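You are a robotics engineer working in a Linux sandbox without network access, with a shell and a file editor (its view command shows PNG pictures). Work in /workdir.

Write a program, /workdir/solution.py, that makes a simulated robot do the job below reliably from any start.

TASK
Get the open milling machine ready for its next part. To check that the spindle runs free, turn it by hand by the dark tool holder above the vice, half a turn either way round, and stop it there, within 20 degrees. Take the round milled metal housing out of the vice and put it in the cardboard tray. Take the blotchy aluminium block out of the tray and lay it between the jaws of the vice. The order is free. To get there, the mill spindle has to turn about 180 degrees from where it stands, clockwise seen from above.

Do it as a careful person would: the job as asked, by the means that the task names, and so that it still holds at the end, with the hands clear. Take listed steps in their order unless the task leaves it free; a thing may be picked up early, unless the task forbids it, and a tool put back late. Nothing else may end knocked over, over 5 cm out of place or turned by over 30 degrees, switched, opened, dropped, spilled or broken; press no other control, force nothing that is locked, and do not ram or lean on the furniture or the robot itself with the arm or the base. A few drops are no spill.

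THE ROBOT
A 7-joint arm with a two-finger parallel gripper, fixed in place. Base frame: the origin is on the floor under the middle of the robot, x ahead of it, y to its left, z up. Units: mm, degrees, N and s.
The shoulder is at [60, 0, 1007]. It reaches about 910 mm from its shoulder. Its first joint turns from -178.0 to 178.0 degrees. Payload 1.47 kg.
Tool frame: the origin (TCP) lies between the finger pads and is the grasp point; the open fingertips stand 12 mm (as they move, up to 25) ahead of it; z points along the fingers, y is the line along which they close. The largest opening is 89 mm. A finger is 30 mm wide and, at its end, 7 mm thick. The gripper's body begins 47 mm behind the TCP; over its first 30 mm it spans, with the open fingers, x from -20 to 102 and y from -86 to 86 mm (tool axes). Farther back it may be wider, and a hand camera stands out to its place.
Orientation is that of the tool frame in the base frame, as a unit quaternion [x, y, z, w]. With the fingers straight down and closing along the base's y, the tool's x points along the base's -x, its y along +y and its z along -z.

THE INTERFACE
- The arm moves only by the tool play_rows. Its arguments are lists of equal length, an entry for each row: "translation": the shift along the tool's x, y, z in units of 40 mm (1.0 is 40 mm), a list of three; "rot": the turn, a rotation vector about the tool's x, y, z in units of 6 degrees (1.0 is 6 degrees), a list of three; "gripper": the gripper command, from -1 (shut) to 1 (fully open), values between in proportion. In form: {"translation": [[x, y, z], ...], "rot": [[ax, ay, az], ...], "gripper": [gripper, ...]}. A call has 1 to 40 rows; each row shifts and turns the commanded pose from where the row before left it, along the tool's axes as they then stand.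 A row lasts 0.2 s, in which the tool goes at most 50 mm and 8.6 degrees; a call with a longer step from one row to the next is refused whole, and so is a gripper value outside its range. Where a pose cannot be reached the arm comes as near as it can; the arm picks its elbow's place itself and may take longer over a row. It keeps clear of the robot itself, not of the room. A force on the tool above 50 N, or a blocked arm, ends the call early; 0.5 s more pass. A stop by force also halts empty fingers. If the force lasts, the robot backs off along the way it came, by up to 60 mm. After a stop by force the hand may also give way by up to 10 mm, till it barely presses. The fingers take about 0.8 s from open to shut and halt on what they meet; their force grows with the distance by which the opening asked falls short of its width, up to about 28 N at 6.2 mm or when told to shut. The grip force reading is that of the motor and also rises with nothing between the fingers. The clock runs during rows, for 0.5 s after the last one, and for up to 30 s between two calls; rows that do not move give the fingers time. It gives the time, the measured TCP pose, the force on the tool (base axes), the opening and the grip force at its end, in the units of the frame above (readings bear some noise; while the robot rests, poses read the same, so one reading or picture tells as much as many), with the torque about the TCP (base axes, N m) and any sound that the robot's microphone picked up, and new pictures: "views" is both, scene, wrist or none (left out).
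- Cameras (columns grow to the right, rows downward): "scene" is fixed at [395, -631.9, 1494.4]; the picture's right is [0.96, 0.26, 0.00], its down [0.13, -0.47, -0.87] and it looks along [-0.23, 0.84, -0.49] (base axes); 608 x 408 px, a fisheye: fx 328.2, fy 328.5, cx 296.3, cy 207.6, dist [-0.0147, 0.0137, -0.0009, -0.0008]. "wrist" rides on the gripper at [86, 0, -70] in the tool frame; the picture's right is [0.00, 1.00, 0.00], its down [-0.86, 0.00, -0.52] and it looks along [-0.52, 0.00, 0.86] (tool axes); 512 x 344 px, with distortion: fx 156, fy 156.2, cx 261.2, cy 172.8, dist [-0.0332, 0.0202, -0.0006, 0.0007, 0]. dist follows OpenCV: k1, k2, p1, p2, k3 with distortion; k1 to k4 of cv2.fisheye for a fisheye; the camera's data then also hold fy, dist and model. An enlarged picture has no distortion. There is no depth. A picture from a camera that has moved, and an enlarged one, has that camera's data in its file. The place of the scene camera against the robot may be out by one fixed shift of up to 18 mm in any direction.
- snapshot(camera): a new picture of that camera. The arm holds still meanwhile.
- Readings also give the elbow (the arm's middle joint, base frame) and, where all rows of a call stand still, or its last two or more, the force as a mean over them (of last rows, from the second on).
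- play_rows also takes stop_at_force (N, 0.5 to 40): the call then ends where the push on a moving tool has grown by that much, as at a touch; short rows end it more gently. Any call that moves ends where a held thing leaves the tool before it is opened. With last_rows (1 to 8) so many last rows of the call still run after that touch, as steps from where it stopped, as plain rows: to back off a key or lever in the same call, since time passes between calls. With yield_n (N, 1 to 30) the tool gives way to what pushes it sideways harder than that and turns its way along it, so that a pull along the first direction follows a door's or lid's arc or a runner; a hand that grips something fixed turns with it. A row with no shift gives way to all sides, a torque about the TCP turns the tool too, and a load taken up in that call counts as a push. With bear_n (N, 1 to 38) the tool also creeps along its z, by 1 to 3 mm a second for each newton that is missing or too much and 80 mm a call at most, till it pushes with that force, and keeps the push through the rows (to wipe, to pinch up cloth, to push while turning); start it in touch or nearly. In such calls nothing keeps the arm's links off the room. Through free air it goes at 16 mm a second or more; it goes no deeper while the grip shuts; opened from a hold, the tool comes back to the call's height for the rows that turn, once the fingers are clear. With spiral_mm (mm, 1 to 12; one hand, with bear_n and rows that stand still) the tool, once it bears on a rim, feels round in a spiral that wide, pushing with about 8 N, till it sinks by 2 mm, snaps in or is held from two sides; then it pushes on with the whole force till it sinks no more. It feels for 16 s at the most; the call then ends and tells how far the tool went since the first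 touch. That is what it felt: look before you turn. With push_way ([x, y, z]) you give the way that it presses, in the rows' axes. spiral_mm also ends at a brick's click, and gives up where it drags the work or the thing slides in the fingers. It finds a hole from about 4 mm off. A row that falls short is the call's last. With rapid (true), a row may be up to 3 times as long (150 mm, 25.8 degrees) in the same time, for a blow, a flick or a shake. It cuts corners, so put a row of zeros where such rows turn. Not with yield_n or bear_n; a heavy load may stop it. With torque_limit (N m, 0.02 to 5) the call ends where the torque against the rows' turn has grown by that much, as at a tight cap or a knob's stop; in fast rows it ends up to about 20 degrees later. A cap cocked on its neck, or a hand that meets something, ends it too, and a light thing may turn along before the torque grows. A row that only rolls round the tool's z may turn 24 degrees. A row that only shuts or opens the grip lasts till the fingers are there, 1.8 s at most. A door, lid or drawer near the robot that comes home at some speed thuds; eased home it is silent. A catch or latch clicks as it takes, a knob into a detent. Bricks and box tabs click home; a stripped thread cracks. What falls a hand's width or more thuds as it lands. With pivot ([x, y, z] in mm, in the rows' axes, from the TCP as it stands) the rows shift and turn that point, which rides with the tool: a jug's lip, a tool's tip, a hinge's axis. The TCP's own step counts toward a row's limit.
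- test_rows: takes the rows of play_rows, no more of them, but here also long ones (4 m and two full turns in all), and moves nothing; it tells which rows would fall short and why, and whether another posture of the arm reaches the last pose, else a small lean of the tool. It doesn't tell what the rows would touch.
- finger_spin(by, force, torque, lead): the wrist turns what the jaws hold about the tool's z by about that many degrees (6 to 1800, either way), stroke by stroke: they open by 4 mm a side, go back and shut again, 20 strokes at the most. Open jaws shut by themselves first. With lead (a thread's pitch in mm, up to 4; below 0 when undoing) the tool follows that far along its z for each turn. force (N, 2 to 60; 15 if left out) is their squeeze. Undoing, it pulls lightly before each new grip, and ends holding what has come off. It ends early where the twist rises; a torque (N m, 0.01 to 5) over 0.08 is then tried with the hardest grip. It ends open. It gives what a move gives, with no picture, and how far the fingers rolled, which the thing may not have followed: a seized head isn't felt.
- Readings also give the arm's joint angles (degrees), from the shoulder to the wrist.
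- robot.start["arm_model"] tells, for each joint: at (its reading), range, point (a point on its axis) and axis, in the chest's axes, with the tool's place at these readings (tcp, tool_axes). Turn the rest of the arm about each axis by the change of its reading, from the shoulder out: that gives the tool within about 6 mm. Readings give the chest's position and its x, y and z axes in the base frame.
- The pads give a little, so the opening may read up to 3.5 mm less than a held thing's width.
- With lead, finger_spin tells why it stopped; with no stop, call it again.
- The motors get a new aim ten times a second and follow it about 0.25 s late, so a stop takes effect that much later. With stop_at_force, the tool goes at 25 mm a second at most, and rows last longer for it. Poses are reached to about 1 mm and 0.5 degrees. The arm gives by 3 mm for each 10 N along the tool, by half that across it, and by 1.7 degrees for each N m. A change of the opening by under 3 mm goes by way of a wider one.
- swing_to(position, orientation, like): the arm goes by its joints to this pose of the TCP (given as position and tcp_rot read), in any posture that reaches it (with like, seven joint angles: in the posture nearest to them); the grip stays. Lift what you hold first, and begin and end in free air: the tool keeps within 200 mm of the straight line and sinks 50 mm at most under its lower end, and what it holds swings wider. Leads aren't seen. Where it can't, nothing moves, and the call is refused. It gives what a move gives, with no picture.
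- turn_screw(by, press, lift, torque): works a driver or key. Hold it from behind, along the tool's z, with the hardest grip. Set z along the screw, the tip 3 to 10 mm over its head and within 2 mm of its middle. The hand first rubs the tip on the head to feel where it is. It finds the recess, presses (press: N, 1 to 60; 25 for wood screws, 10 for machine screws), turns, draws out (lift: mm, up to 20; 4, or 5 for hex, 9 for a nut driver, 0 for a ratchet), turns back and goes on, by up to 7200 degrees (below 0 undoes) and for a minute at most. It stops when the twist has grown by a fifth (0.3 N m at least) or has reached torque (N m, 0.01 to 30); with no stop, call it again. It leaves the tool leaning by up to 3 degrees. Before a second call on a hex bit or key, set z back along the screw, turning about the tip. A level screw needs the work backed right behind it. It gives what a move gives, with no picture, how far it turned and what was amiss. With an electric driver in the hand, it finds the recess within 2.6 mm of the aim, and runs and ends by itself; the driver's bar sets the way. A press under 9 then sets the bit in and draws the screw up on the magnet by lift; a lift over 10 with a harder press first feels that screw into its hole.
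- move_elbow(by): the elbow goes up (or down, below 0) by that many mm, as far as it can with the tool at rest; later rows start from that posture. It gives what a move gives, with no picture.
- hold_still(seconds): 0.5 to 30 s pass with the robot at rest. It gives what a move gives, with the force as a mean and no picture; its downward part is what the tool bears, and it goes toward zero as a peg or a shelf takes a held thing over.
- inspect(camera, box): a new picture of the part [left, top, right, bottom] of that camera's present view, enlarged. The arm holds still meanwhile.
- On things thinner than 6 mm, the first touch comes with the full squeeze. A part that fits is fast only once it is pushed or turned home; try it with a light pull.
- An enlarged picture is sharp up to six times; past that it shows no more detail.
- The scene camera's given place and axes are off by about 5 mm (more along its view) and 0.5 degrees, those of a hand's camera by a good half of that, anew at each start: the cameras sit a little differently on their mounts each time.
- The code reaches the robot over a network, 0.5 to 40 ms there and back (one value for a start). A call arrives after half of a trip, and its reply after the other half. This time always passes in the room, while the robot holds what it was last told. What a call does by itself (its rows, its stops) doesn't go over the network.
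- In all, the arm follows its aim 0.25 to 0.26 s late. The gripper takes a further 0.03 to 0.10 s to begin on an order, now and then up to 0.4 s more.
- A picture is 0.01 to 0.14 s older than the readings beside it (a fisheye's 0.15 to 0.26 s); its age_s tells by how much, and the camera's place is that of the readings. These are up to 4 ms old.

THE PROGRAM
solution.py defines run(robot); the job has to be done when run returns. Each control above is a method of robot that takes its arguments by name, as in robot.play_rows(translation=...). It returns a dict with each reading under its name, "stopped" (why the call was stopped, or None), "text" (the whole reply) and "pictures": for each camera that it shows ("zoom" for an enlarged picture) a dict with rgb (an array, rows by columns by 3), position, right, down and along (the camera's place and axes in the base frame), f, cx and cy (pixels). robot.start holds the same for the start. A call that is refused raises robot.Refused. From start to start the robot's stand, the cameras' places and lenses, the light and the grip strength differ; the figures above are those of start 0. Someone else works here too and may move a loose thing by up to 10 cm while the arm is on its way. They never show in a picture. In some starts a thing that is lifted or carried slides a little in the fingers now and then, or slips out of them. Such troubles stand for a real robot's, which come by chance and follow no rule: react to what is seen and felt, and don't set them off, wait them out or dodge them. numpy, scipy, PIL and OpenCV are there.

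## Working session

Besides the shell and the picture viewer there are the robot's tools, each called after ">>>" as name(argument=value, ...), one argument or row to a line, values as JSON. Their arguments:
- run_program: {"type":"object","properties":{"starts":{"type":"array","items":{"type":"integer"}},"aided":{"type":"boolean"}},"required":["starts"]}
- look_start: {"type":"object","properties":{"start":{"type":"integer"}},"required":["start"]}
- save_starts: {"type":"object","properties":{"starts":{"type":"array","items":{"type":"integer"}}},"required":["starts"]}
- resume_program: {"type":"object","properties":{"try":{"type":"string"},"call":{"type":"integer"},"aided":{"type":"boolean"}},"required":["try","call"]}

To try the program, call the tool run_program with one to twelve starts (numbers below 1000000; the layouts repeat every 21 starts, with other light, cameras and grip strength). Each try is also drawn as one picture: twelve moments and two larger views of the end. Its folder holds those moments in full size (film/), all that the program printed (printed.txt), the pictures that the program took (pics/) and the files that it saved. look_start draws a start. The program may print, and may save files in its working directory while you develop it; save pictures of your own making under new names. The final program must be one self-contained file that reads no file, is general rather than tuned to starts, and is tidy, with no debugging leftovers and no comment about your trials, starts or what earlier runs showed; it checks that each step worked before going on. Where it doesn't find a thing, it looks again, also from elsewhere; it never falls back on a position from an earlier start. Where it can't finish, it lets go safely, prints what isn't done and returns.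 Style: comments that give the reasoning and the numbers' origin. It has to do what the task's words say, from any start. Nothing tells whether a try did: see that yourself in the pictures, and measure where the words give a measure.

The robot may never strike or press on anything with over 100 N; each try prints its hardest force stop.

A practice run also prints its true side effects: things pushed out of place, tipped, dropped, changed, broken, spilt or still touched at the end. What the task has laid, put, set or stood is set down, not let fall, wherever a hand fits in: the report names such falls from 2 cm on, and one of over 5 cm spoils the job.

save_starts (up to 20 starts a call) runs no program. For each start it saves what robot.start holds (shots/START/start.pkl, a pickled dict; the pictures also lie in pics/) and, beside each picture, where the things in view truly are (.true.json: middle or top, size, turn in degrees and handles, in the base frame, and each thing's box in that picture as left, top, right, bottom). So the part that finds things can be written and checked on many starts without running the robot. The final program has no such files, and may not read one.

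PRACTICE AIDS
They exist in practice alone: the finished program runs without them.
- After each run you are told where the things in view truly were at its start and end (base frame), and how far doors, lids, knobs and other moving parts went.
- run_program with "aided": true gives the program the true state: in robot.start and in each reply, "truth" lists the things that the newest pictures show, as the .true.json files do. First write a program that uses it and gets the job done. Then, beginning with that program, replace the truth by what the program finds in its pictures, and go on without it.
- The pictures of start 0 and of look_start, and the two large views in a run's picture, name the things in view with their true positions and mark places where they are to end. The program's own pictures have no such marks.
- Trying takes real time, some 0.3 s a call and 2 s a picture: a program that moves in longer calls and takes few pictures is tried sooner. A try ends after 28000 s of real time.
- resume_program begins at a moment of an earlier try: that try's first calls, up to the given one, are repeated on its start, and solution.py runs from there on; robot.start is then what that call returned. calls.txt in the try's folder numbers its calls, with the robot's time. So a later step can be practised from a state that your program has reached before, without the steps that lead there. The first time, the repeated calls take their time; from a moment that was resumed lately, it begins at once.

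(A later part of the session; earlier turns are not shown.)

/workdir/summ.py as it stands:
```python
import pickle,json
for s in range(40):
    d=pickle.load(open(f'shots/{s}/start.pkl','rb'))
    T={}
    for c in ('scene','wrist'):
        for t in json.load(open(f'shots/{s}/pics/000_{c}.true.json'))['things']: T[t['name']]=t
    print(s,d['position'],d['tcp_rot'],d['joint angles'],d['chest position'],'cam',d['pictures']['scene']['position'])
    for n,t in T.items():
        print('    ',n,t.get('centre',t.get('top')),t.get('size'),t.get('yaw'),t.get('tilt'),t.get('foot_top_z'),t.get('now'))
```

View /workdir/m_scene0.png

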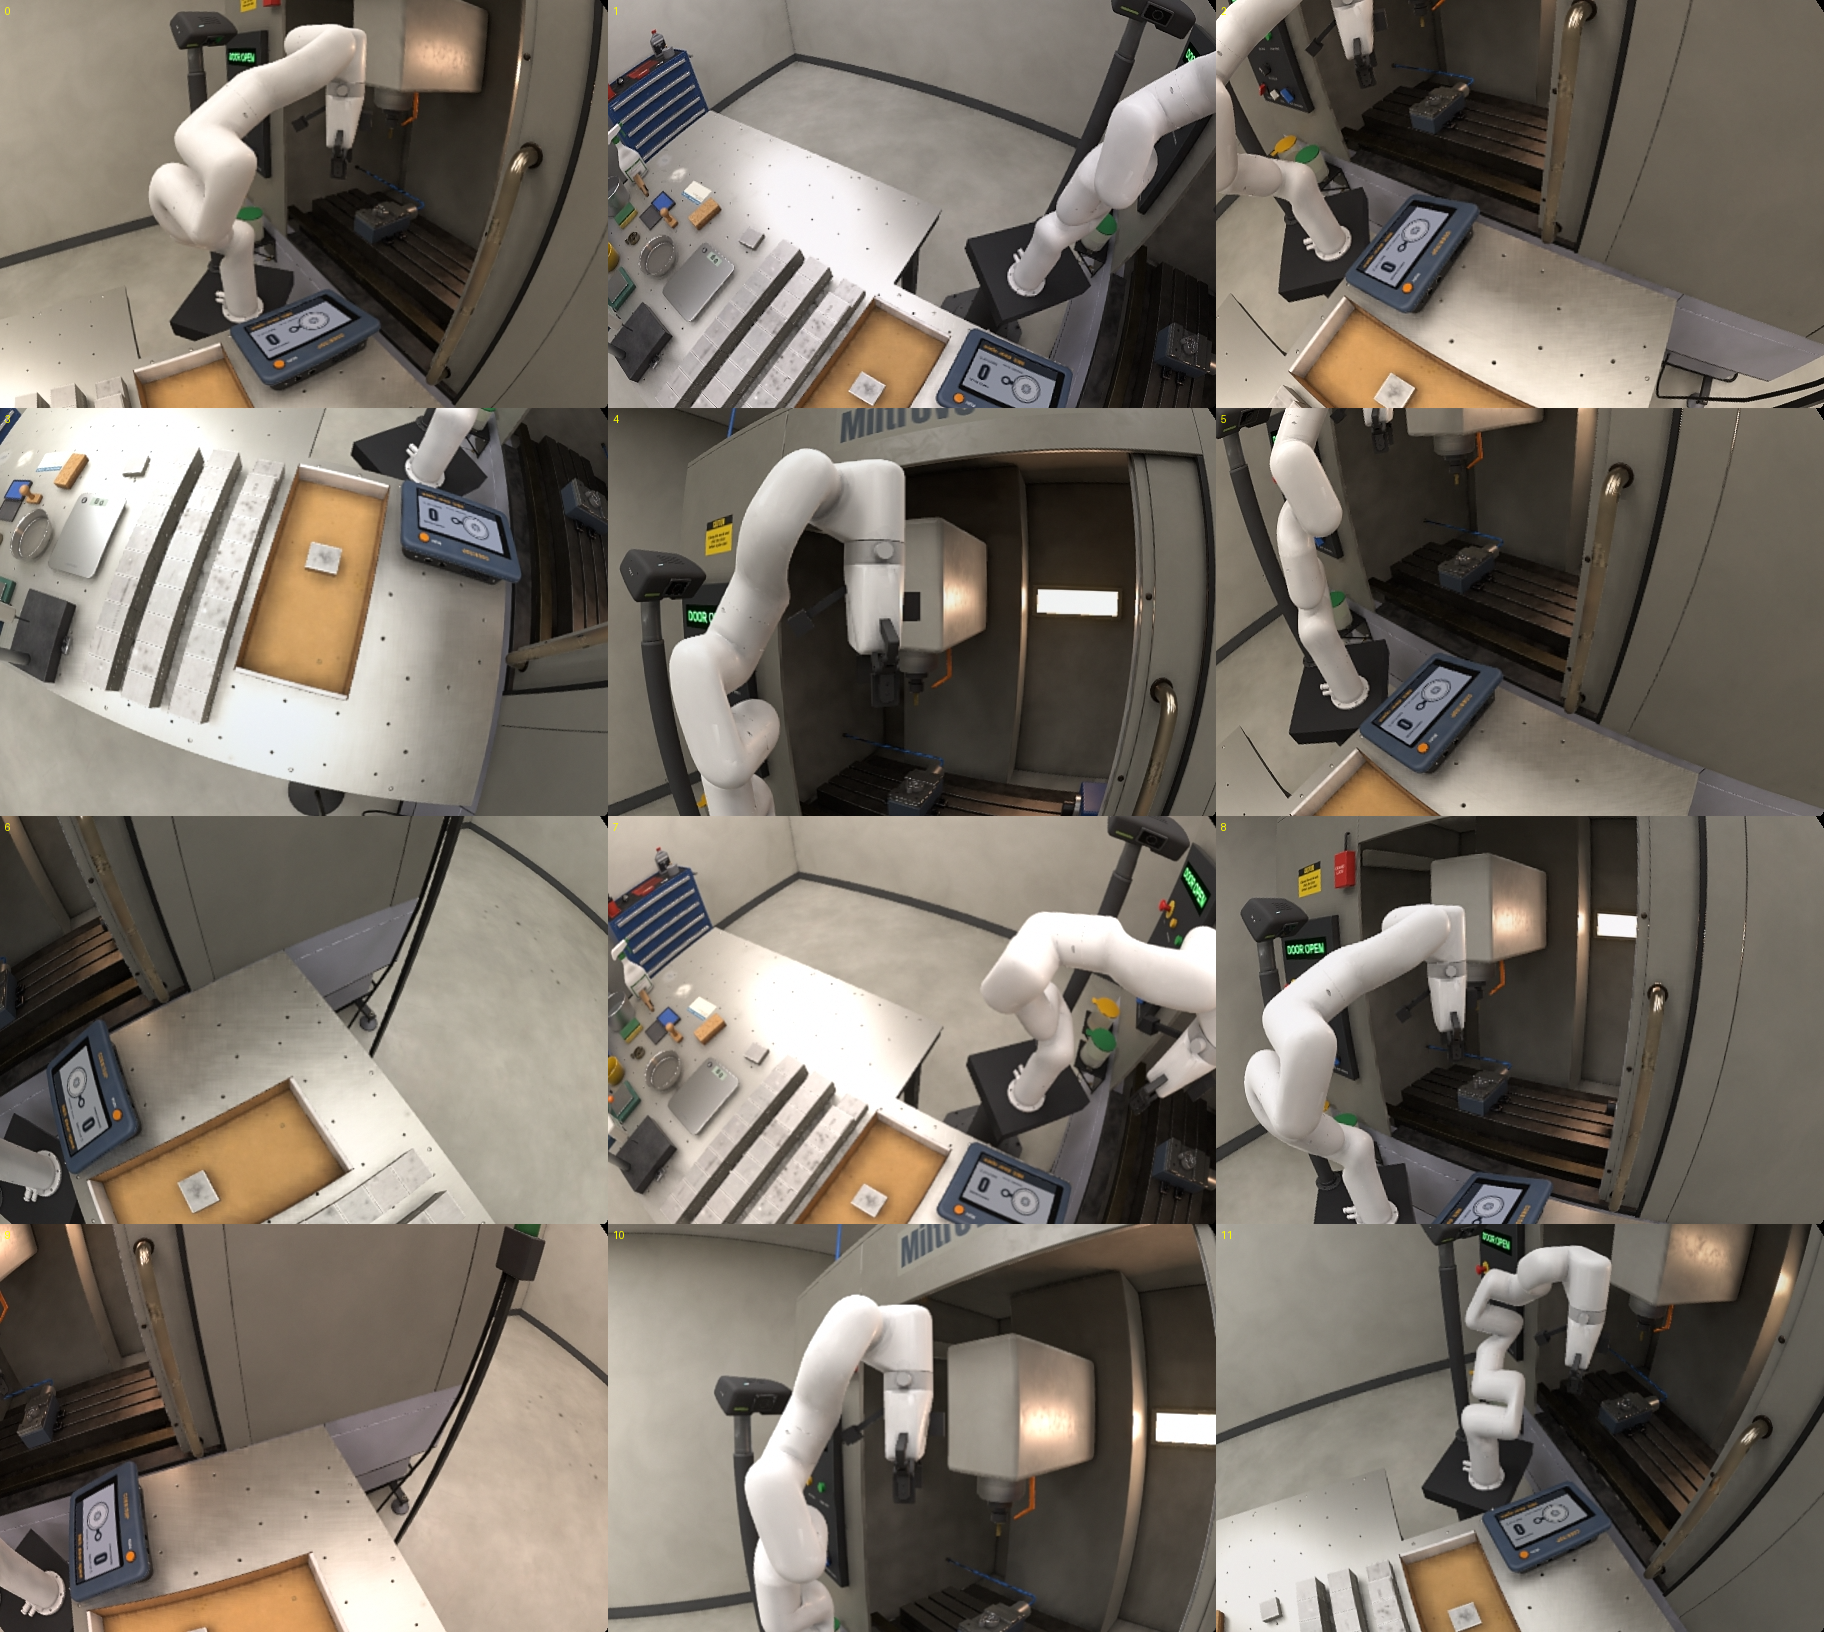

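View /workdir/m_wrist0.png

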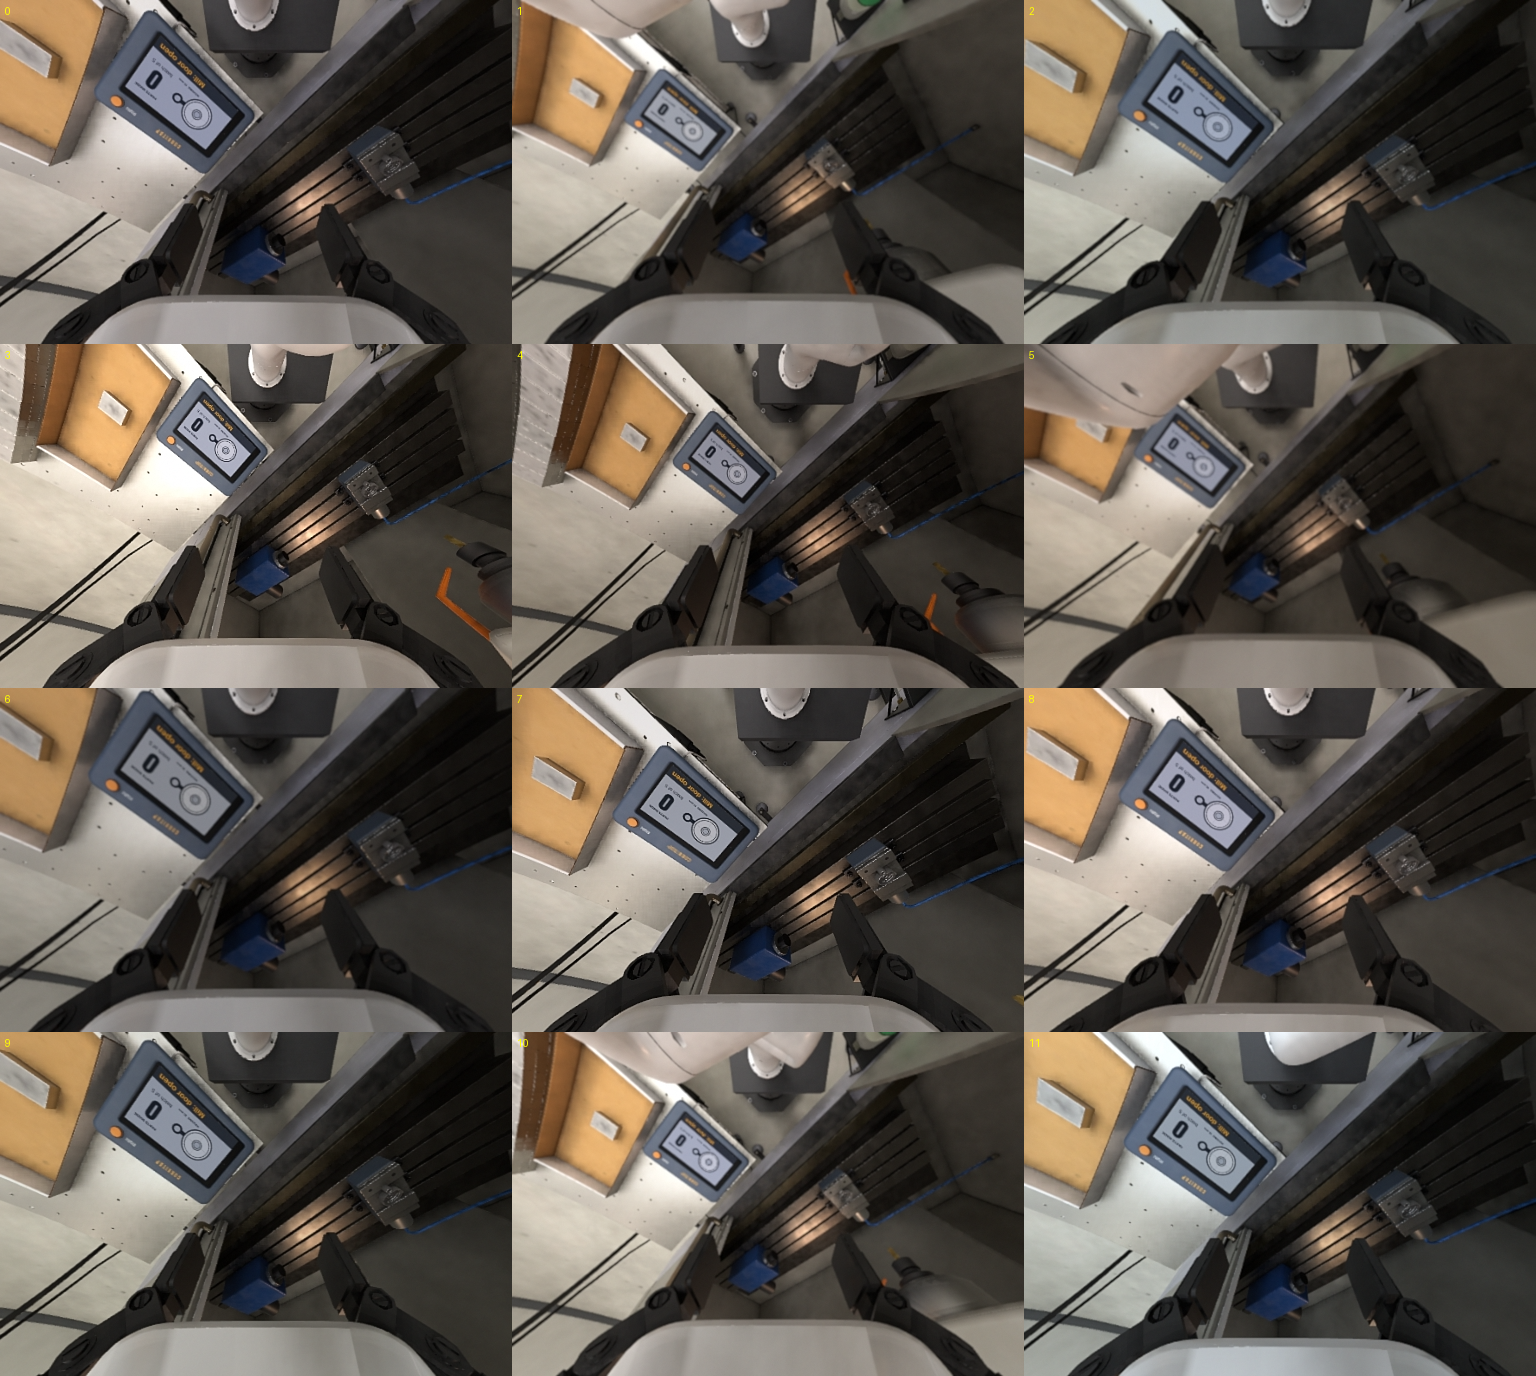

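```bash
cd /workdir; python3 summ.py | grep -E "^[0-9]|vice" | paste - - | awk '{print}' | sed -E 's/\[0.0, 1.0.*cam/cam/; s/None//g' | tail -21
```

```text
19 [324.8, 34.0, 1229.4] cam [ 227.9 -496.2 1485.4]	     machine vice [250.0, 610.0, 930.0] [66.0, 96.0] -90.0   
20 [326.9, -8.2, 1229.6] cam [ 404.6 -486.8 1648.6]	     machine vice [467.0, 325.0, 930.0] [66.0, 96.0] -135.0   
21 [326.3, 18.3, 1229.7] cam [ 228.8 -638.2 1489.2]	     machine vice [431.0, 361.0, 930.0] [66.0, 96.0] -135.0   
22 [325.2, -30.5, 1229.7] cam [ 386.  -642.3 1490.6]	     machine vice [502.0, 290.0, 930.0] [66.0, 96.0] -135.0   
23 [326.9, -8.3, 1229.3] cam [  62.8 -649.4 1487.7]	     machine vice [467.0, 325.0, 930.0] [66.0, 96.0] -135.0   
24 [326.2, 18.5, 1229.5] cam [ 208.1 -638.  1491.5]	     machine vice [431.0, 361.0, 930.0] [66.0, 96.0] -135.0   
25 [325.1, -30.3, 1229.7] cam [ 213.5 -642.1 1486. ]	     machine vice [502.0, 290.0, 930.0] [66.0, 96.0] -135.0   
26 [326.8, -8.1, 1229.7] cam [ 229.9 -637.6 1650.5]	     machine vice [467.0, 325.0, 930.0] [66.0, 96.0] -135.0   
27 [313.4, 65.9, 1381.7] cam [ 214.2 -493.3 1645.4]	     machine vice [431.0, 361.0, 930.0] [66.0, 96.0] -135.0   
28 [316.0, -53.3, 1381.7] [-0.001, 1.0, -0.001, 0.0] [5.3, 5.7, -23.7, 24.9, 4.4, 149.8, 165.4] [0.3, -0.1, 1007.1] cam [ 215.6 -638.8 1487.1]	     machine vice [502.0, 290.0, 930.0] [66.0, 96.0] -135.0   
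29 [317.6, 41.8, 1381.9] cam [ 392.6 -631.7 1656.3]	     machine vice [467.0, 325.0, 930.0] [66.0, 96.0] -135.0   
30 [326.2, 18.4, 1229.5] cam [ 386.2 -635.3 1657.4]	     machine vice [431.0, 361.0, 930.0] [66.0, 96.0] -135.0   
31 [325.2, -30.5, 1229.6] cam [ 388.9 -634.8 1654.4]	     machine vice [502.0, 290.0, 930.0] [66.0, 96.0] -135.0   
32 [326.8, -8.4, 1229.6] cam [ 393.7 -638.2 1648.1]	     machine vice [467.0, 325.0, 930.0] [66.0, 96.0] -135.0   
33 [319.8, -12.1, 1382.3] cam [ 392.6 -631.9 1656. ]	     machine vice [467.0, 325.0, 930.0] [66.0, 96.0] -135.0   
34 [326.9, -8.3, 1229.5] cam [ 389.4 -490.1 1649.1]	     machine vice [467.0, 325.0, 930.0] [66.0, 96.0] -135.0   
35 [298.6, -115.0, 1381.1] cam [ 406.7 -496.9 1644.8]	     machine vice [467.0, 325.0, 930.0] [66.0, 96.0] -135.0   
36 [326.9, -8.2, 1229.7] cam [ 208.6 -639.4 1650.2]	     machine vice [467.0, 325.0, 930.0] [66.0, 96.0] -135.0   
37 [326.8, -8.3, 1229.6] cam [ 397.6 -635.3 1649.5]	     machine vice [467.0, 325.0, 930.0] [66.0, 96.0] -135.0   
38 [307.4, -88.2, 1381.1] cam [  56.2 -490.1 1486.9]	     machine vice [467.0, 325.0, 930.0] [66.0, 96.0] -135.0   
39 [326.9, -8.1, 1229.7] cam [ 384.6 -639.1 1654.6]	     machine vice [467.0, 325.0, 930.0] [66.0, 96.0] -135.0   
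```

```bash
cd /workdir; python3 -c "
from PIL import Image,ImageDraw
M=Image.new('RGB',(1120,408))
M.paste(Image.open('shots/19/pics/000_scene.png'),(0,0));M.paste(Image.open('shots/19/pics/000_wrist.png'),(608,0));M.save('m.png')
"
cat > lib.py <<'E'
import numpy as np, cv2, pickle
from scipy.spatial.transform import Rotation as Rot
def unit(v): v=np.asarray(v,float); return v/np.linalg.norm(v)
def pose(r): return np.array(r['position'],float), Rot.from_quat(r['tcp_rot']).as_matrix()
def rows_to(p,R,p1,R1,step=40.,turn=7.):
    rv=Rot.from_matrix(R.T@R1).as_rotvec()
    n=max(1,int(np.ceil(max(np.linalg.norm(p1-p)/step,np.degrees(np.linalg.norm(rv))/turn))))
    T=[];Q=[]
    for i in range(n):
        Ri=R@Rot.from_rotvec(rv*i/n).as_matrix()
        T.append((Ri.T@(p1-p)/n/40).tolist()); Q.append((np.degrees(rv)/n/6).tolist())
    return T,Q
class Arm:
    def __init__(s,robot):
        s.robot=robot; s.r=robot.start; s.g=1.0
    def go(s,p1,R1=None,step=40.,turn=7.,**k):
        p,R=pose(s.r)
        if R1 is None:R1=R
        T,Q=rows_to(p,R,np.array(p1,float),R1,step,turn)
        for i in range(0,len(T),40):
            s.r=s.robot.play_rows(translation=T[i:i+40],rot=Q[i:i+40],gripper=[s.g]*len(T[i:i+40]),**k)
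            if s.r['stopped']: break
        p,R=pose(s.r)
        print('go',np.round(p1),'err',np.round(p-p1,1),round(np.degrees(Rot.from_matrix(R.T@R1).magnitude()),1),s.r['stopped'],s.r['joint angles'],s.r['elbow'],s.r['ft_force'])
        return s.r
    def grip(s,g,n=5):
        s.g=g
        s.r=s.robot.play_rows(translation=[[0,0,0]]*n,rot=[[0,0,0]]*n,gripper=[g]*n)
        print('grip',g,s.r['grip_width'],s.r['finger_force'],s.r['ft_force'],s.r['wrist_torque'])
        return s.r
def frame(az,tilt,cam_up):
    "z leans tilt deg from straight down toward azimuth az"
    a,t=np.radians([az,tilt]); u=np.array([np.cos(a),np.sin(a),0]); Z=np.array([0,0,1.])
    z=u*np.sin(t)-Z*np.cos(t); x=u*np.cos(t)+Z*np.sin(t)
    if not cam_up: x=-x
    return np.c_[x,np.cross(z,x),z]
def project(c,P):
    P=np.atleast_2d(P)-np.array(c['position']); X=P@np.array([c['right'],c['down'],c['along']]).T
    K=np.array([[c['f'],0,c['cx']],[0,c.get('fy',c['f']),c['cy']],[0,0,1]])
    if c.get('model')=='fisheye': return cv2.fisheye.projectPoints(X[None],np.zeros(3),np.zeros(3),K,np.array(c['dist'],float))[0].reshape(-1,2)
    return cv2.projectPoints(X,np.zeros(3),np.zeros(3),K,np.array(c.get('dist',[0,0,0,0,0]),float))[0].reshape(-1,2)
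def rays(c,uv):
    uv=np.array(uv,float).reshape(-1,1,2)
    K=np.array([[c['f'],0,c['cx']],[0,c.get('fy',c['f']),c['cy']],[0,0,1]])
    if c.get('model')=='fisheye': x=cv2.fisheye.undistortPoints(uv,K,np.array(c['dist'],float))
    else: x=cv2.undistortPointsIter(uv,K,np.array(c.get('dist',[0,0,0,0,0]),float),None,None,(3,50,1e-9))
    x=np.c_[x.reshape(-1,2),np.ones(len(uv))]@np.array([c['right'],c['down'],c['along']])
    return x/np.linalg.norm(x,axis=1)[:,None]
E
cat > mk.sh <<'E'
#!/bin/bash
cat lib.py $1 > solution.py
E
chmod +x mk.sh
cat > e1.py <<'E'
def run(robot):
    a=Arm(robot)
    T={t['name']:t for t in robot.start['truth']} if isinstance(robot.start['truth'],list) else robot.start['truth']
    print(T)
    V=np.array(T['machine vice']['top']); az=T['machine vice']['yaw']+180
    u=np.array([np.cos(np.radians(az)),np.sin(np.radians(az)),0]); v=np.array([-u[1],u[0],0]); Z=np.array([0,0,1.])
    def look(P,hw,hh=None):
        c=robot.snapshot(camera='wrist')['pictures']['wrist']
        x,y=project(c,P)[0]; hh=hh or hw*2/3
        r=robot.inspect(camera='wrist',box=[int(x-hw),int(y-hh),int(x+hw),int(y+hh)])
        print(r['text'][:400], {k:(w if k!='rgb' else w.shape) for k,w in r['pictures']['zoom'].items()})
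    look(V,42)
    a.go(V-u*250+Z*250,frame(az,30,False))
    look(V,50)
    a.go(V-u*180+Z*270,frame(az,75,False))
    look(V+Z*340,70)
    a.go(V-u*120+Z*330,frame(az,90,False))
    look(V+Z*340,70)
    a.go(V-u*180+Z*270,frame(az,60,False))
    a.go(V-u*150+Z*120,frame(az,20,False))
    look(V,70)
E
./mk.sh e1.py
```

```text
(no output)
```

View /workdir/m.png

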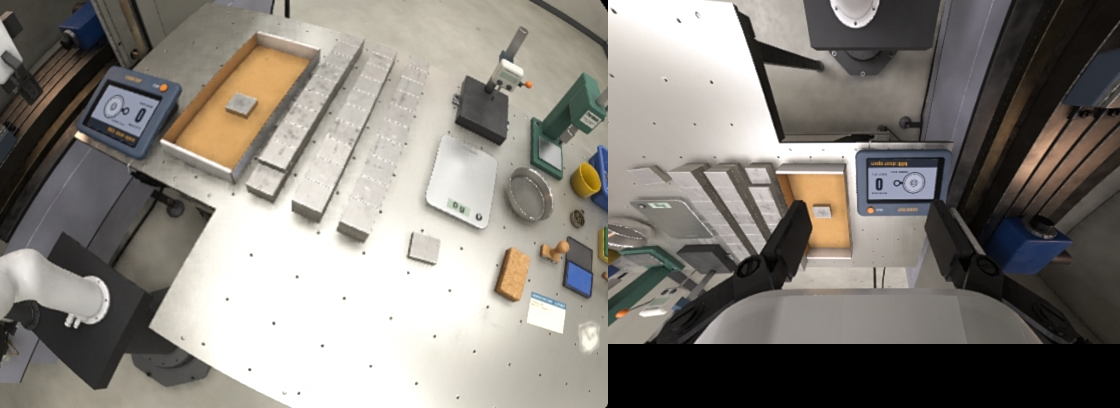

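>>> run_program(
  starts=[0],
  aided=true,
)

```text
start 0: the program ran to its end; ended at 9 s after 15 calls; force stops 0; side effects: none; picture: runs/004_start0/film.png
truly, at the start (base frame, mm): mill spindle middle [431.0, 361.0, 1273.0], turned to 0.0 degrees (shut 0.0, open 360.0); milled metal housing middle [426.0, 355.0, 944.0], turned -135.0 degrees; cardboard tray middle [218.0, -491.0, 886.0], turned -136.0 degrees; tarnished aluminium block middle [197.0, -469.0, 873.0], turned -135.0 degrees; machine vice top [431.0, 361.0, 930.0], turned -135.0 degrees; screen console middle [292.0, -166.0, 902.0], turned -135.0 degrees; console run button middle [276.0, -290.0, 940.0], slid to -0.0 (shut 0.0, open 2.0)
truly, at the end (base frame, mm): mill spindle middle [431.0, 361.0, 1273.0], turned to 0.0 degrees (shut 0.0, open 360.0); milled metal housing middle [426.0, 355.0, 944.0], turned -135.0 degrees; cardboard tray middle [218.0, -491.0, 886.0], turned -136.0 degrees; tarnished aluminium block middle [197.0, -469.0, 873.0], turned -135.0 degrees; machine vice top [431.0, 361.0, 930.0], turned -135.0 degrees; vice jaw middle [470.0, 399.0, 935.0], slid to 0.0 (shut 0.0, open 19.0); vice valve middle [-57.0, 438.0, 1070.0], turned to 0.0 degrees (shut 0.0, open 90.0)
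truly, parts that move: mill spindle turns from 0 (shut) to 360 (open) degrees: 0 at the start, 0 to 0 on the way, 0 at the end; console run button slides from 0 (shut) to 2 (open) mm: -0 at the start, -0 to -0 on the way, -0 at the end; vice jaw slides from 0 (shut) to 19 (open) mm: 0 at the start, 0 to 0 on the way, 0 at the end; spindle head slides from 0 (shut) to 250 (open) mm: 0 at the start, 0 to 0 on the way, 0 at the end; vice valve turns from 0 (shut) to 90 (open) degrees: 0 at the start, 0 to 0 on the way, 0 at the end
.0], 'yaw': -135.0, 'tilt': 0, 'foot_top_z': [860.0, 943.0]}, 'console run button': {'name': 'console run button', 'centre': [276.0, -290.0, 940.0], 'handles': [[275.0, -289.0, 942.0]], 'moves': 'slides', 'axis': [0.19, -0.18, -0.97], 'now': -0.0, 'shut_open': [0.0, 2.0]}}
6.03 times; it has an f, cx and cy of its own {'position': array([ 240.4,   19. , 1299.9]), 'right': array([ 1.e-04,  1.e+00, -1.e-03]), 'down': array([8.554e-01, 5.000e-04, 5.179e-01]), 'along': array([ 0.5179, -0.001 , -0.8554]), 'f': 940.5, 'cx': -514.7, 'cy': 238.2, 'age_s': 0.026, 'rgb': (346, 512, 3)}
go [ 254.  184. 1180.] err [-2.   0.2  1.6] 0.1 None [100.6, -70.0, -17.1, 133.3, -37.2, 91.5, -142.6] [122.8, -251.4, 1157.3] [-0.8, -0.4, -0.7]
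5.08 times; it has an f, cx and cy of its own {'position': array([ 175. ,  107.5, 1199.5]), 'right': array([-0.7076,  0.7066, -0.0008]), 'down': array([0.3411, 0.3425, 0.8754]), 'along': array([ 0.6188,  0.6191, -0.4834]), 'f': 793.2, 'cx': 262.4, 'cy': 286.8, 'age_s': 0.024, 'rgb': (346, 512, 3)}
go [ 304.  234. 1200.] err [ 1.3 -0.4 -1.2] 0.4 None [95.5, -90.2, -27.6, 160.5, -82.8, 52.1, -126.9] [113.1, -287.7, 1052.2] [0.9, -0.7, 0.3]
3.61 times; it has an f, cx and cy of its own {'position': array([ 241.1,  170.7, 1134.4]), 'right': array([-0.7044,  0.7098,  0.0022]), 'down': array([-0.1928, -0.1944,  0.9618]), 'along': array([0.6832, 0.677 , 0.2737]), 'f': 563.9, 'cx': 253.3, 'cy': 63.9, 'age_s': 0.035, 'rgb': (346, 512, 3)}
go [ 346.  276. 1260.] err [ 0.7  0.4 -1.3] 0.2 None [104.0, -80.5, -37.3, 151.8, -113.8, 43.3, -109.1] [158.4, -267.4, 1097.6] [0.2, -0.2, 0.4]
3.63 times; it has an f, cx and cy of its own {'position': array([ 298.3,  227.2, 1172.7]), 'right': array([-0.7088,  0.7054, -0.0035]), 'down': array([-0.3681, -0.3655,  0.8549]), 'along': array([0.6018, 0.6072, 0.5188]), 'f': 565.7, 'cx': 257.0, 'cy': 213.8, 'age_s': 0.042, 'rgb': (346, 512, 3)}
go [ 304.  234. 1200.] err [-0.6  0.1  0.6] 0.3 None [99.3, -81.2, -23.2, 150.0, -64.9, 63.2, -134.5] [125.3, -276.4, 1098.8] [-0.7, -0.3, 0.5]
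go [ 325.  255. 1050.] err [ 0.8 -0.7  1.2] 0.3 None [109.5, -59.8, -43.0, 138.7, -48.7, 76.8, -140.9] [168.3, -210.1, 1185.6] [0.1, -1.1, 0.3]
3.62 times; it has an f, cx and cy of its own {'position': array([ 251.6,  181.2, 1088.1]), 'right': array([-0.7047,  0.7095, -0.0048]), 'down': array([0.4446, 0.4469, 0.7763]), 'along': array([ 0.5529,  0.5449, -0.6304]), 'f': 564.6, 'cx': 253.3, 'cy': 102.3, 'age_s': 0.051, 'rgb': (346, 512, 3)}
```

```bash
cd /workdir; ls runs/004_start0 runs/004_start0/pics; cat > mont.py <<'E'
import sys
from PIL import Image,ImageDraw
import numpy as np
args=sys.argv[1:]; cols=3; gam=1.0; sc=1
while args[0].startswith('-'):
    a=args.pop(0)
    if a[1]=='c': cols=int(a[2:])
    if a[1]=='g': gam=float(a[2:])
    if a[1]=='s': sc=float(a[2:])
ims=[Image.open(f).convert('RGB') for f in args]
ims=[i.resize((int(i.width*sc),int(i.height*sc)),Image.LANCZOS) for i in ims]
w=max(i.width for i in ims);h=max(i.height for i in ims)
M=Image.new('RGB',(w*min(cols,len(ims)),h*((len(ims)+cols-1)//cols)))
for k,(f,i) in enumerate(zip(args,ims)):
    i=Image.fromarray((255*(np.array(i)/255.)**gam).astype('uint8'))
    ImageDraw.Draw(i).text((4,3),f.replace('runs/','').replace('pics/','')[-40:],fill=(255,255,0)); M.paste(i,(k%cols*w,k//cols*h))
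M.save('m.png')
E
python3 mont.py -g0.7 $(ls runs/004_start0/pics/*.png | tail -9)
```

```text
runs/004_start0:
calls.txt
film
film.png
pics
printed.txt
solution.py

runs/004_start0/pics:
000_scene.json
000_scene.png
000_wrist.json
000_wrist.png
001_wrist.json
001_wrist.png
002_zoom.json
002_zoom.png
004_wrist.json
004_wrist.png
005_zoom.json
005_zoom.png
007_wrist.json
007_wrist.png
008_zoom.json
008_zoom.png
011_wrist.json
011_wrist.png
012_zoom.json
012_zoom.png
015_wrist.json
015_wrist.png
016_zoom.json
016_zoom.png
```

View /workdir/m.png

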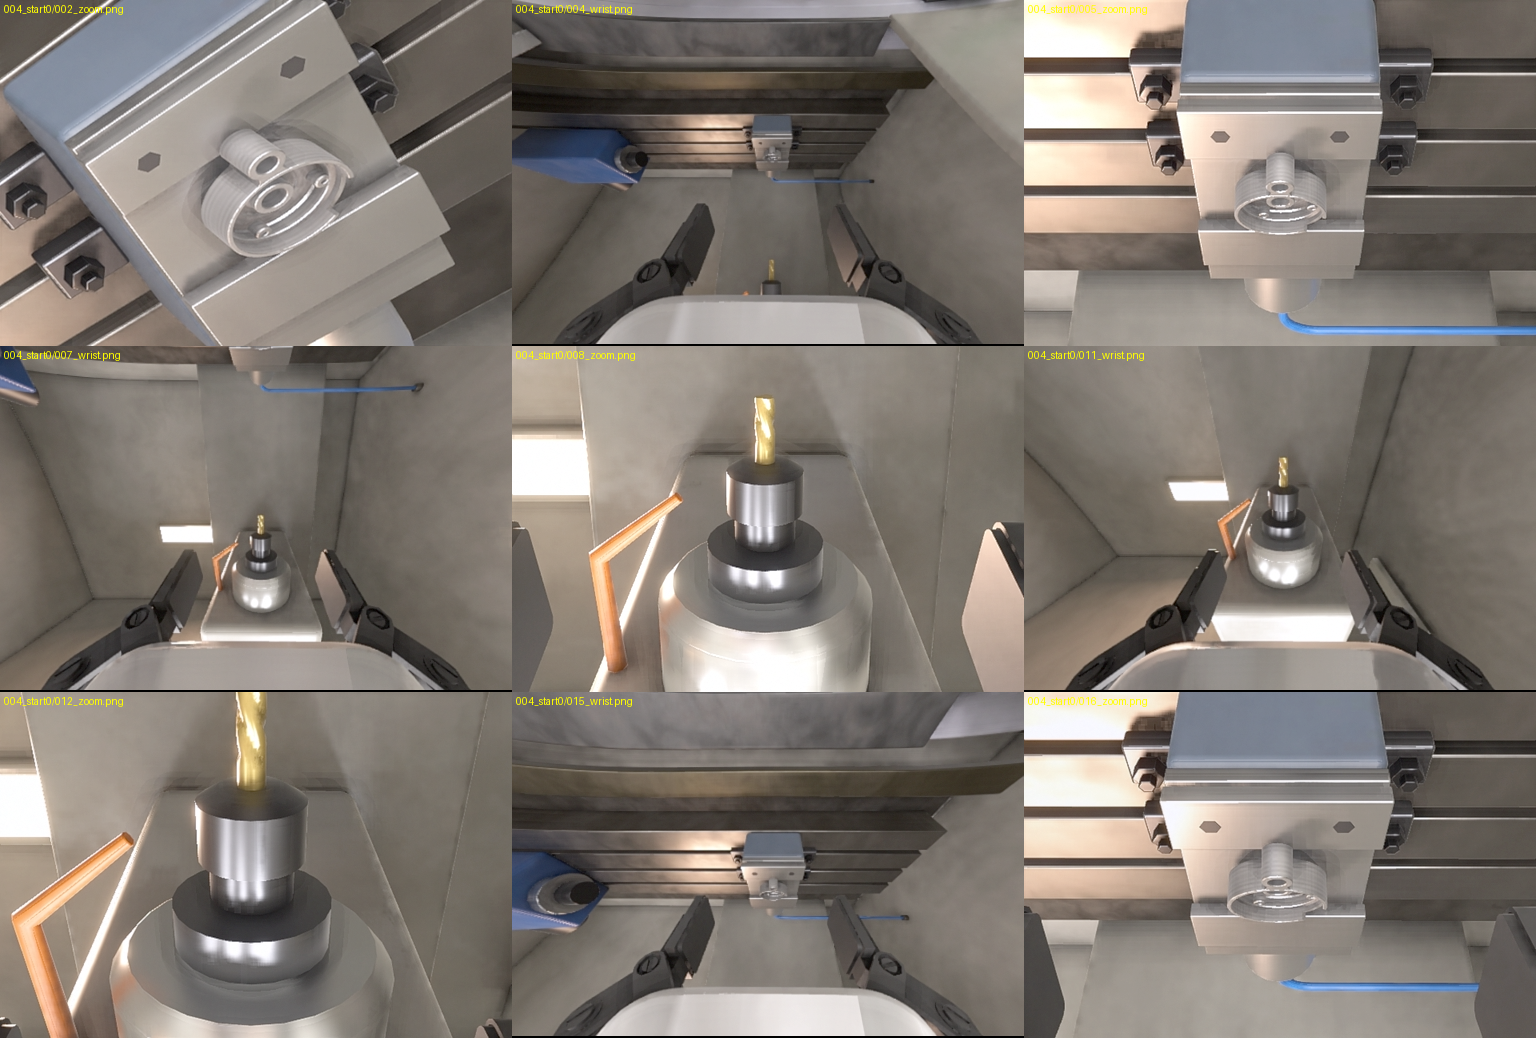

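```bash
cd /workdir; cat > geo.py <<'E'
from lib import *
import json,glob
from PIL import Image,ImageDraw
def vice_of(s):
    for c in ('wrist','scene'):
        for t in json.load(open(f'shots/{s}/pics/000_{c}.true.json'))['things']:
            if t['name']=='machine vice': 
                a=np.radians(t['yaw']+180); return np.array([t['top'][0],t['top'][1],0.]),Rot.from_rotvec([0,0,a]).as_matrix()
def load(f,s=None):
    c=json.load(open(f[:-4]+'.json')); c['rgb']=np.array(Image.open(f).convert('RGB'))
    if s is not None:
        o,R=vice_of(s)
        c['position']=R.T@(np.array(c['position'])-o)
        for k in('right','down','along'): c[k]=R.T@np.array(c[k])
    return c
def tri(obs):
    A=np.zeros((3,3));b=np.zeros(3);L=[]
    for c,uv in obs:
        d=rays(c,[uv])[0];M=np.eye(3)-np.outer(d,d);A+=M;b+=M@np.array(c['position']);L.append((M,np.array(c['position'])))
    P=np.linalg.solve(A,b); return np.round(P,1),[round(float(np.linalg.norm(M@(P-p))),1) for M,p in L]
def hit(c,uv,ax,val):
    d=rays(c,uv);p=np.array(c['position']); return p+d*((val-p[ax])/d[:,ax])[:,None]
def ortho(c,o,ex,ey,w,h):
    X,Y=np.meshgrid(np.arange(w),np.arange(h)); P=np.array(o,float)+X.reshape(-1,1)*np.array(ex,float)+Y.reshape(-1,1)*np.array(ey,float)
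    uv=project(c,P); d=(P-c['position']); ok=(d@np.array(c['along']))/np.linalg.norm(d,axis=1)>0.35; uv[~ok]=-10
    return cv2.remap(c['rgb'],uv.reshape(h,w,2).astype('float32'),None,cv2.INTER_CUBIC)
def grid(f,out,sc=2,gam=0.7,step=50):
    im=Image.open(f).convert('RGB'); im=Image.fromarray((255*(np.array(im)/255.)**gam).astype('uint8')).resize((im.width*sc,im.height*sc),Image.LANCZOS)
    d=ImageDraw.Draw(im)
    for x in range(0,im.width//sc,step):
        for y in range(0,im.height//sc,step):
            d.ellipse([x*sc-1,y*sc-1,x*sc+2,y*sc+2],fill=(255,0,255))
            if x==0 or y==0: d.text((x*sc+3,y*sc),str(x+y),fill=(255,255,0))
    im.save(out)
E
python3 mont.py -g0.7 -c3 $(for s in 21 22 23 24 25 26 27 28 29 30 31 32; do echo shots/$s/pics/000_scene.png; done)
```

```text
(no output)
```

View /workdir/m.png

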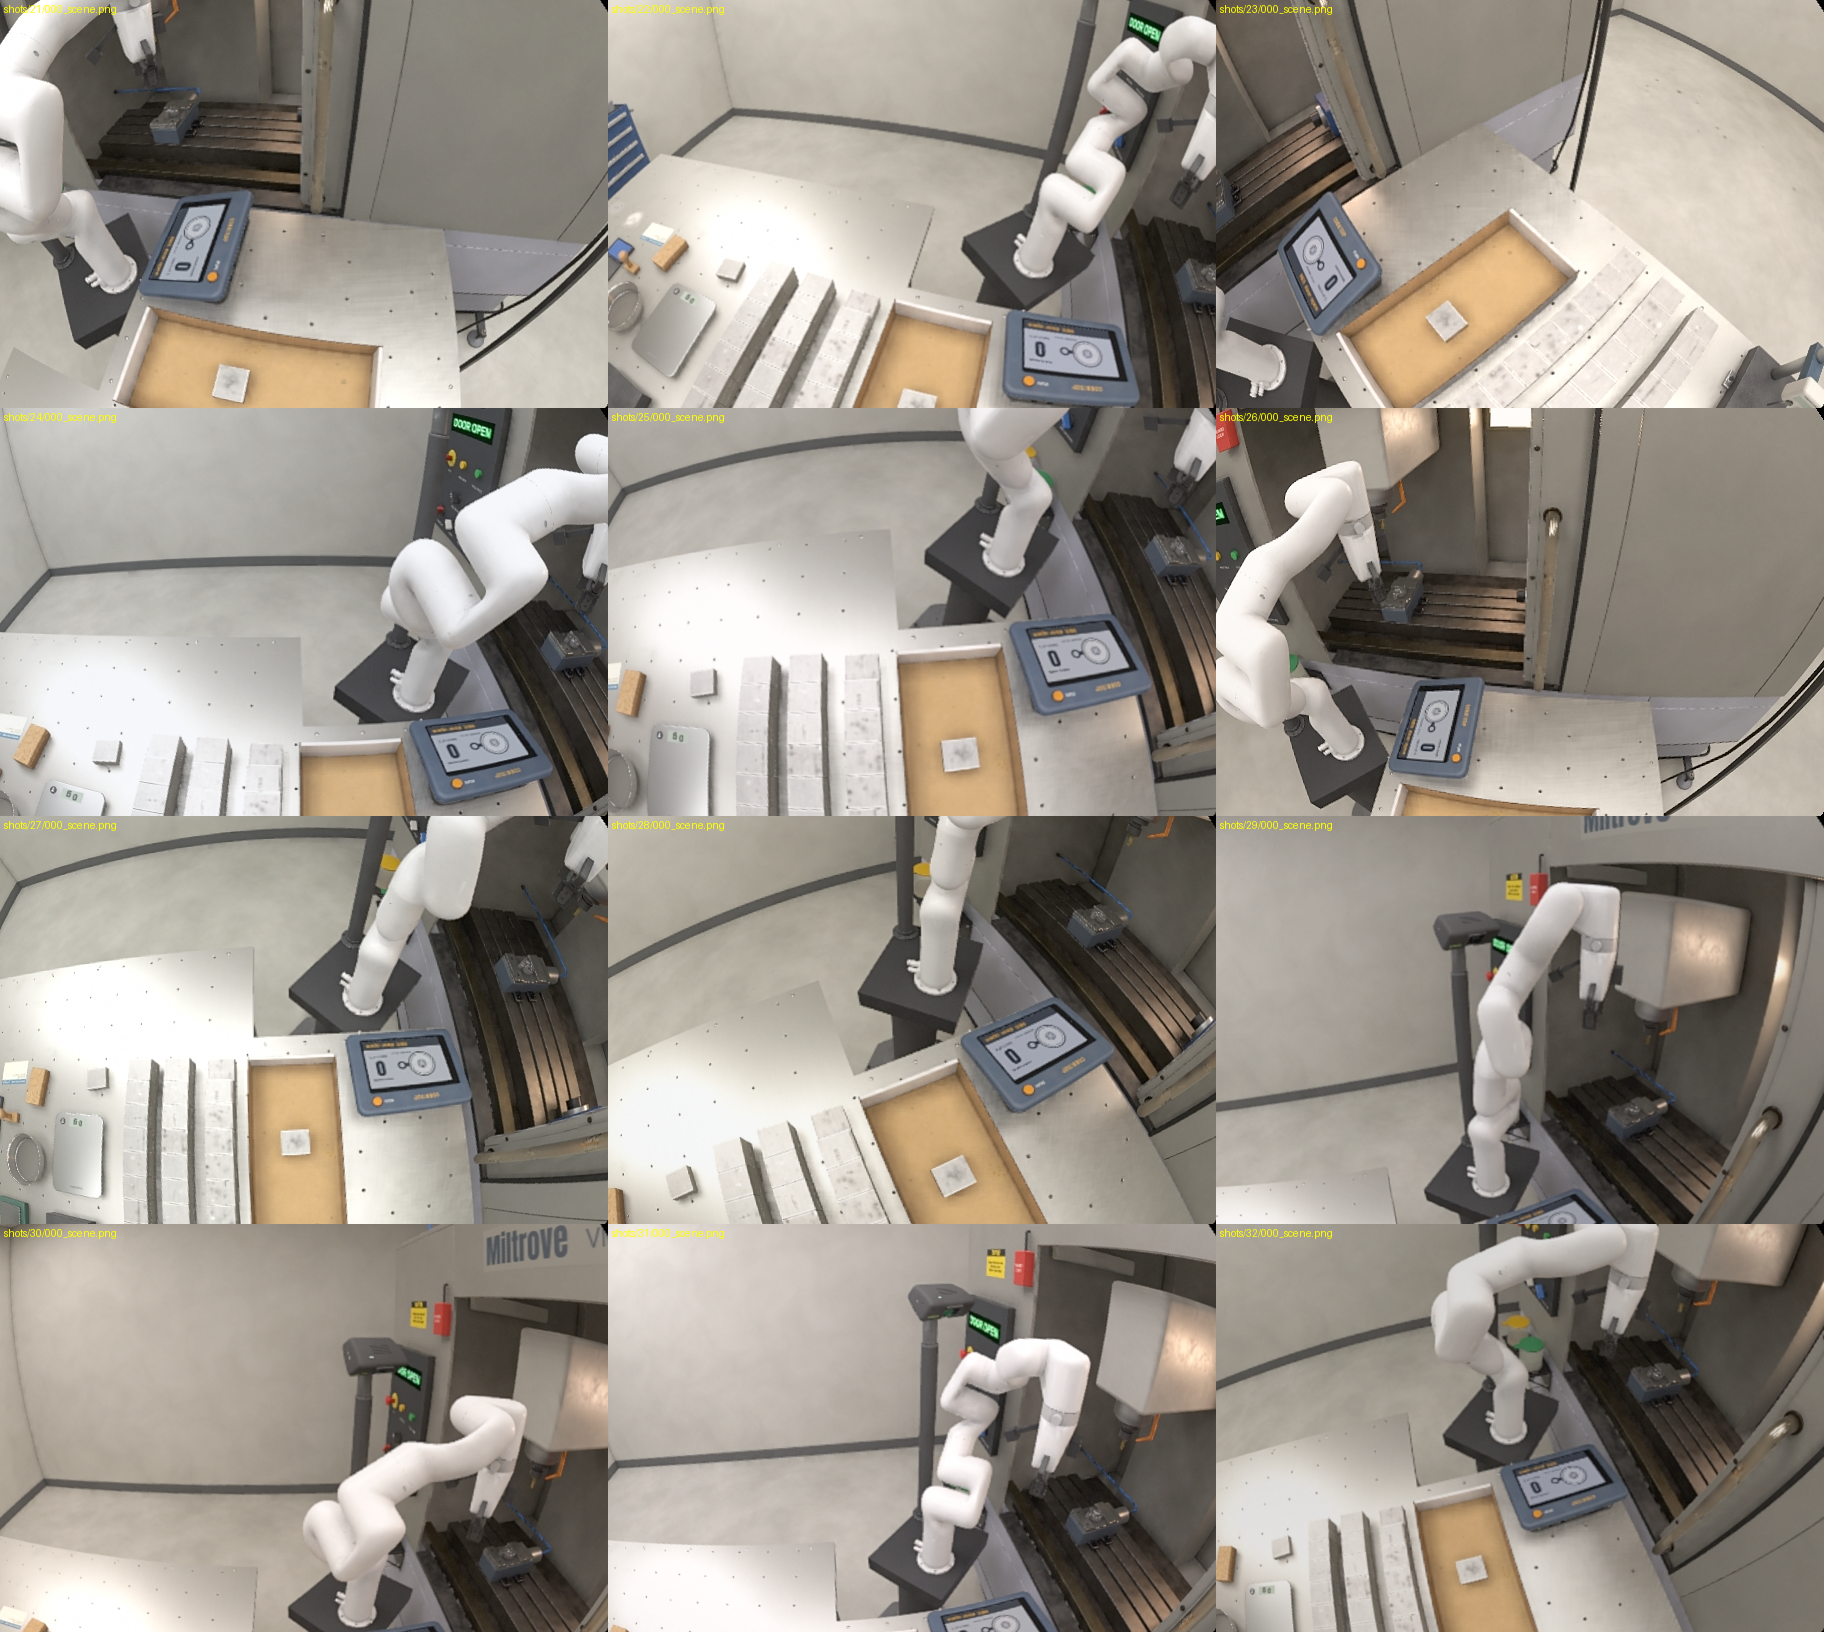

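```bash
cd /workdir; cat > t1.py <<'E'
from geo import *
S=lambda s:load(f'shots/{s}/pics/000_scene.png',s)
print('lock',tri([(S(8),(129,52)),(S(30),(442,96)),(S(31),(416,44)),(S(29),(321,72))]))
print('handle top',tri([(S(0),(531,156)),(S(8),(441,176)),(S(26),(336,108)),(S(5),(404,67)),(S(4),(555,282))]))
print('door open sign',tri([(S(0),(241,56)),(S(8),(90,133)),(S(24),(472,21)),(S(31),(376,103)),(S(11),(280,18))]))
print('estop',tri([(S(24),(451,50)),(S(30),(390,176)),(S(7),(558,90)),(S(11),(268,45))]))
print('head front right bottom',tri([(S(0),(401,92)),(S(10),(412,256)),(S(8),(276,146)),(S(29),(433,192)),(S(4),(336,240))]))
print('head front left bottom',tri([(S(10),(342,237)),(S(31),(492,153))]))
print('head front right top',tri([(S(10),(411,112)),(S(8),(276,38)),(S(29),(435,86)),(S(4),(332,111))]))
print('head front left top',tri([(S(10),(342,121)),(S(8),(216,45)),(S(31),(505,58))]))
print('green cup',tri([(S(0),(248,213)),(S(2),(95,153)),(S(7),(494,222)),(S(32),(316,121))]))
for s in (0,1,2,19):
    o,R=vice_of(s); print(s,'shoulder',R.T@(np.array([60,0,1007])-o))
o,R=vice_of(0)
for n,p in dict(tray=[218,-491,886],block=[197,-469,873],console=[292,-166,902],valve=[-57,438,1070],jaw=[470,399,935],housing=[426,355,944]).items(): print(n,R.T@(np.array(p)-o))
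ims=[ortho(S(s),(-300,700,2000),(0,-3,0),(0,0,-3),500,450) for s in (8,30,26)]
M=np.hstack(ims); M=(255*(M/255.)**.6).astype('uint8'); im=Image.fromarray(M); d=ImageDraw.Draw(im)
for k in range(3):
    for v in range(700,-800,-100):
        d.text((k*500+(700-v)/3,0),str(v//100),fill=(255,255,0))
        for z in range(2000,650,-100):
            x,y=k*500+(700-v)/3,(2000-z)/3; d.ellipse([x-1,y-1,x+1,y+1],fill=(255,0,255))
            if v==700:d.text((x,y),str(z),fill=(255,255,0))
im.save('m.png')
E
python3 t1.py
```

```text
lock (array([-242.6,  312. , 1662.5]), [8.0, 8.7, 1.2, 5.4])
handle top (array([-247.3, -521.5, 1369.5]), [0.9, 11.0, 4.5, 4.7, 9.2])
door open sign (array([-292. ,  482.3, 1437.9]), [6.4, 10.0, 5.9, 7.0, 13.7])
estop (array([-325.8,  526.1, 1323.8]), [3.7, 7.7, 9.2, 12.2])
head front right bottom (array([-132.2, -122.3, 1383.3]), [11.0, 16.7, 9.7, 20.7, 5.2])
head front left bottom (array([ -52.3,  123.5, 1389. ]), [2.1, 2.1])
head front right top (array([-186.9, -144. , 1636. ]), [26.9, 4.3, 22.5, 12.8])
head front left top (array([ -72.7,  112.4, 1670.1]), [7.9, 7.3, 4.3])
green cup (array([-344.4,  361.4,  860.2]), [7.8, 17.1, 7.0, 3.5])
0 shoulder [-517.60216383    7.07106781 1007.        ]
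1 shoulder [-517.60216383  107.48023074 1007.        ]
2 shoulder [-517.60216383   57.98275606 1007.        ]
19 shoulder [-610.  190. 1007.]
tray [-753.06872196 -451.84123318  886.        ]
block [-752.36161518 -421.43564159  873.        ]
console [-470.93311627 -274.3574311   902.        ]
valve [-290.62088707  399.51533137 1070.        ]
jaw [ 5.44472222e+01 -7.07106781e-01  9.35000000e+02]
housing [-7.77817459e+00 -7.07106781e-01  9.44000000e+02]
```

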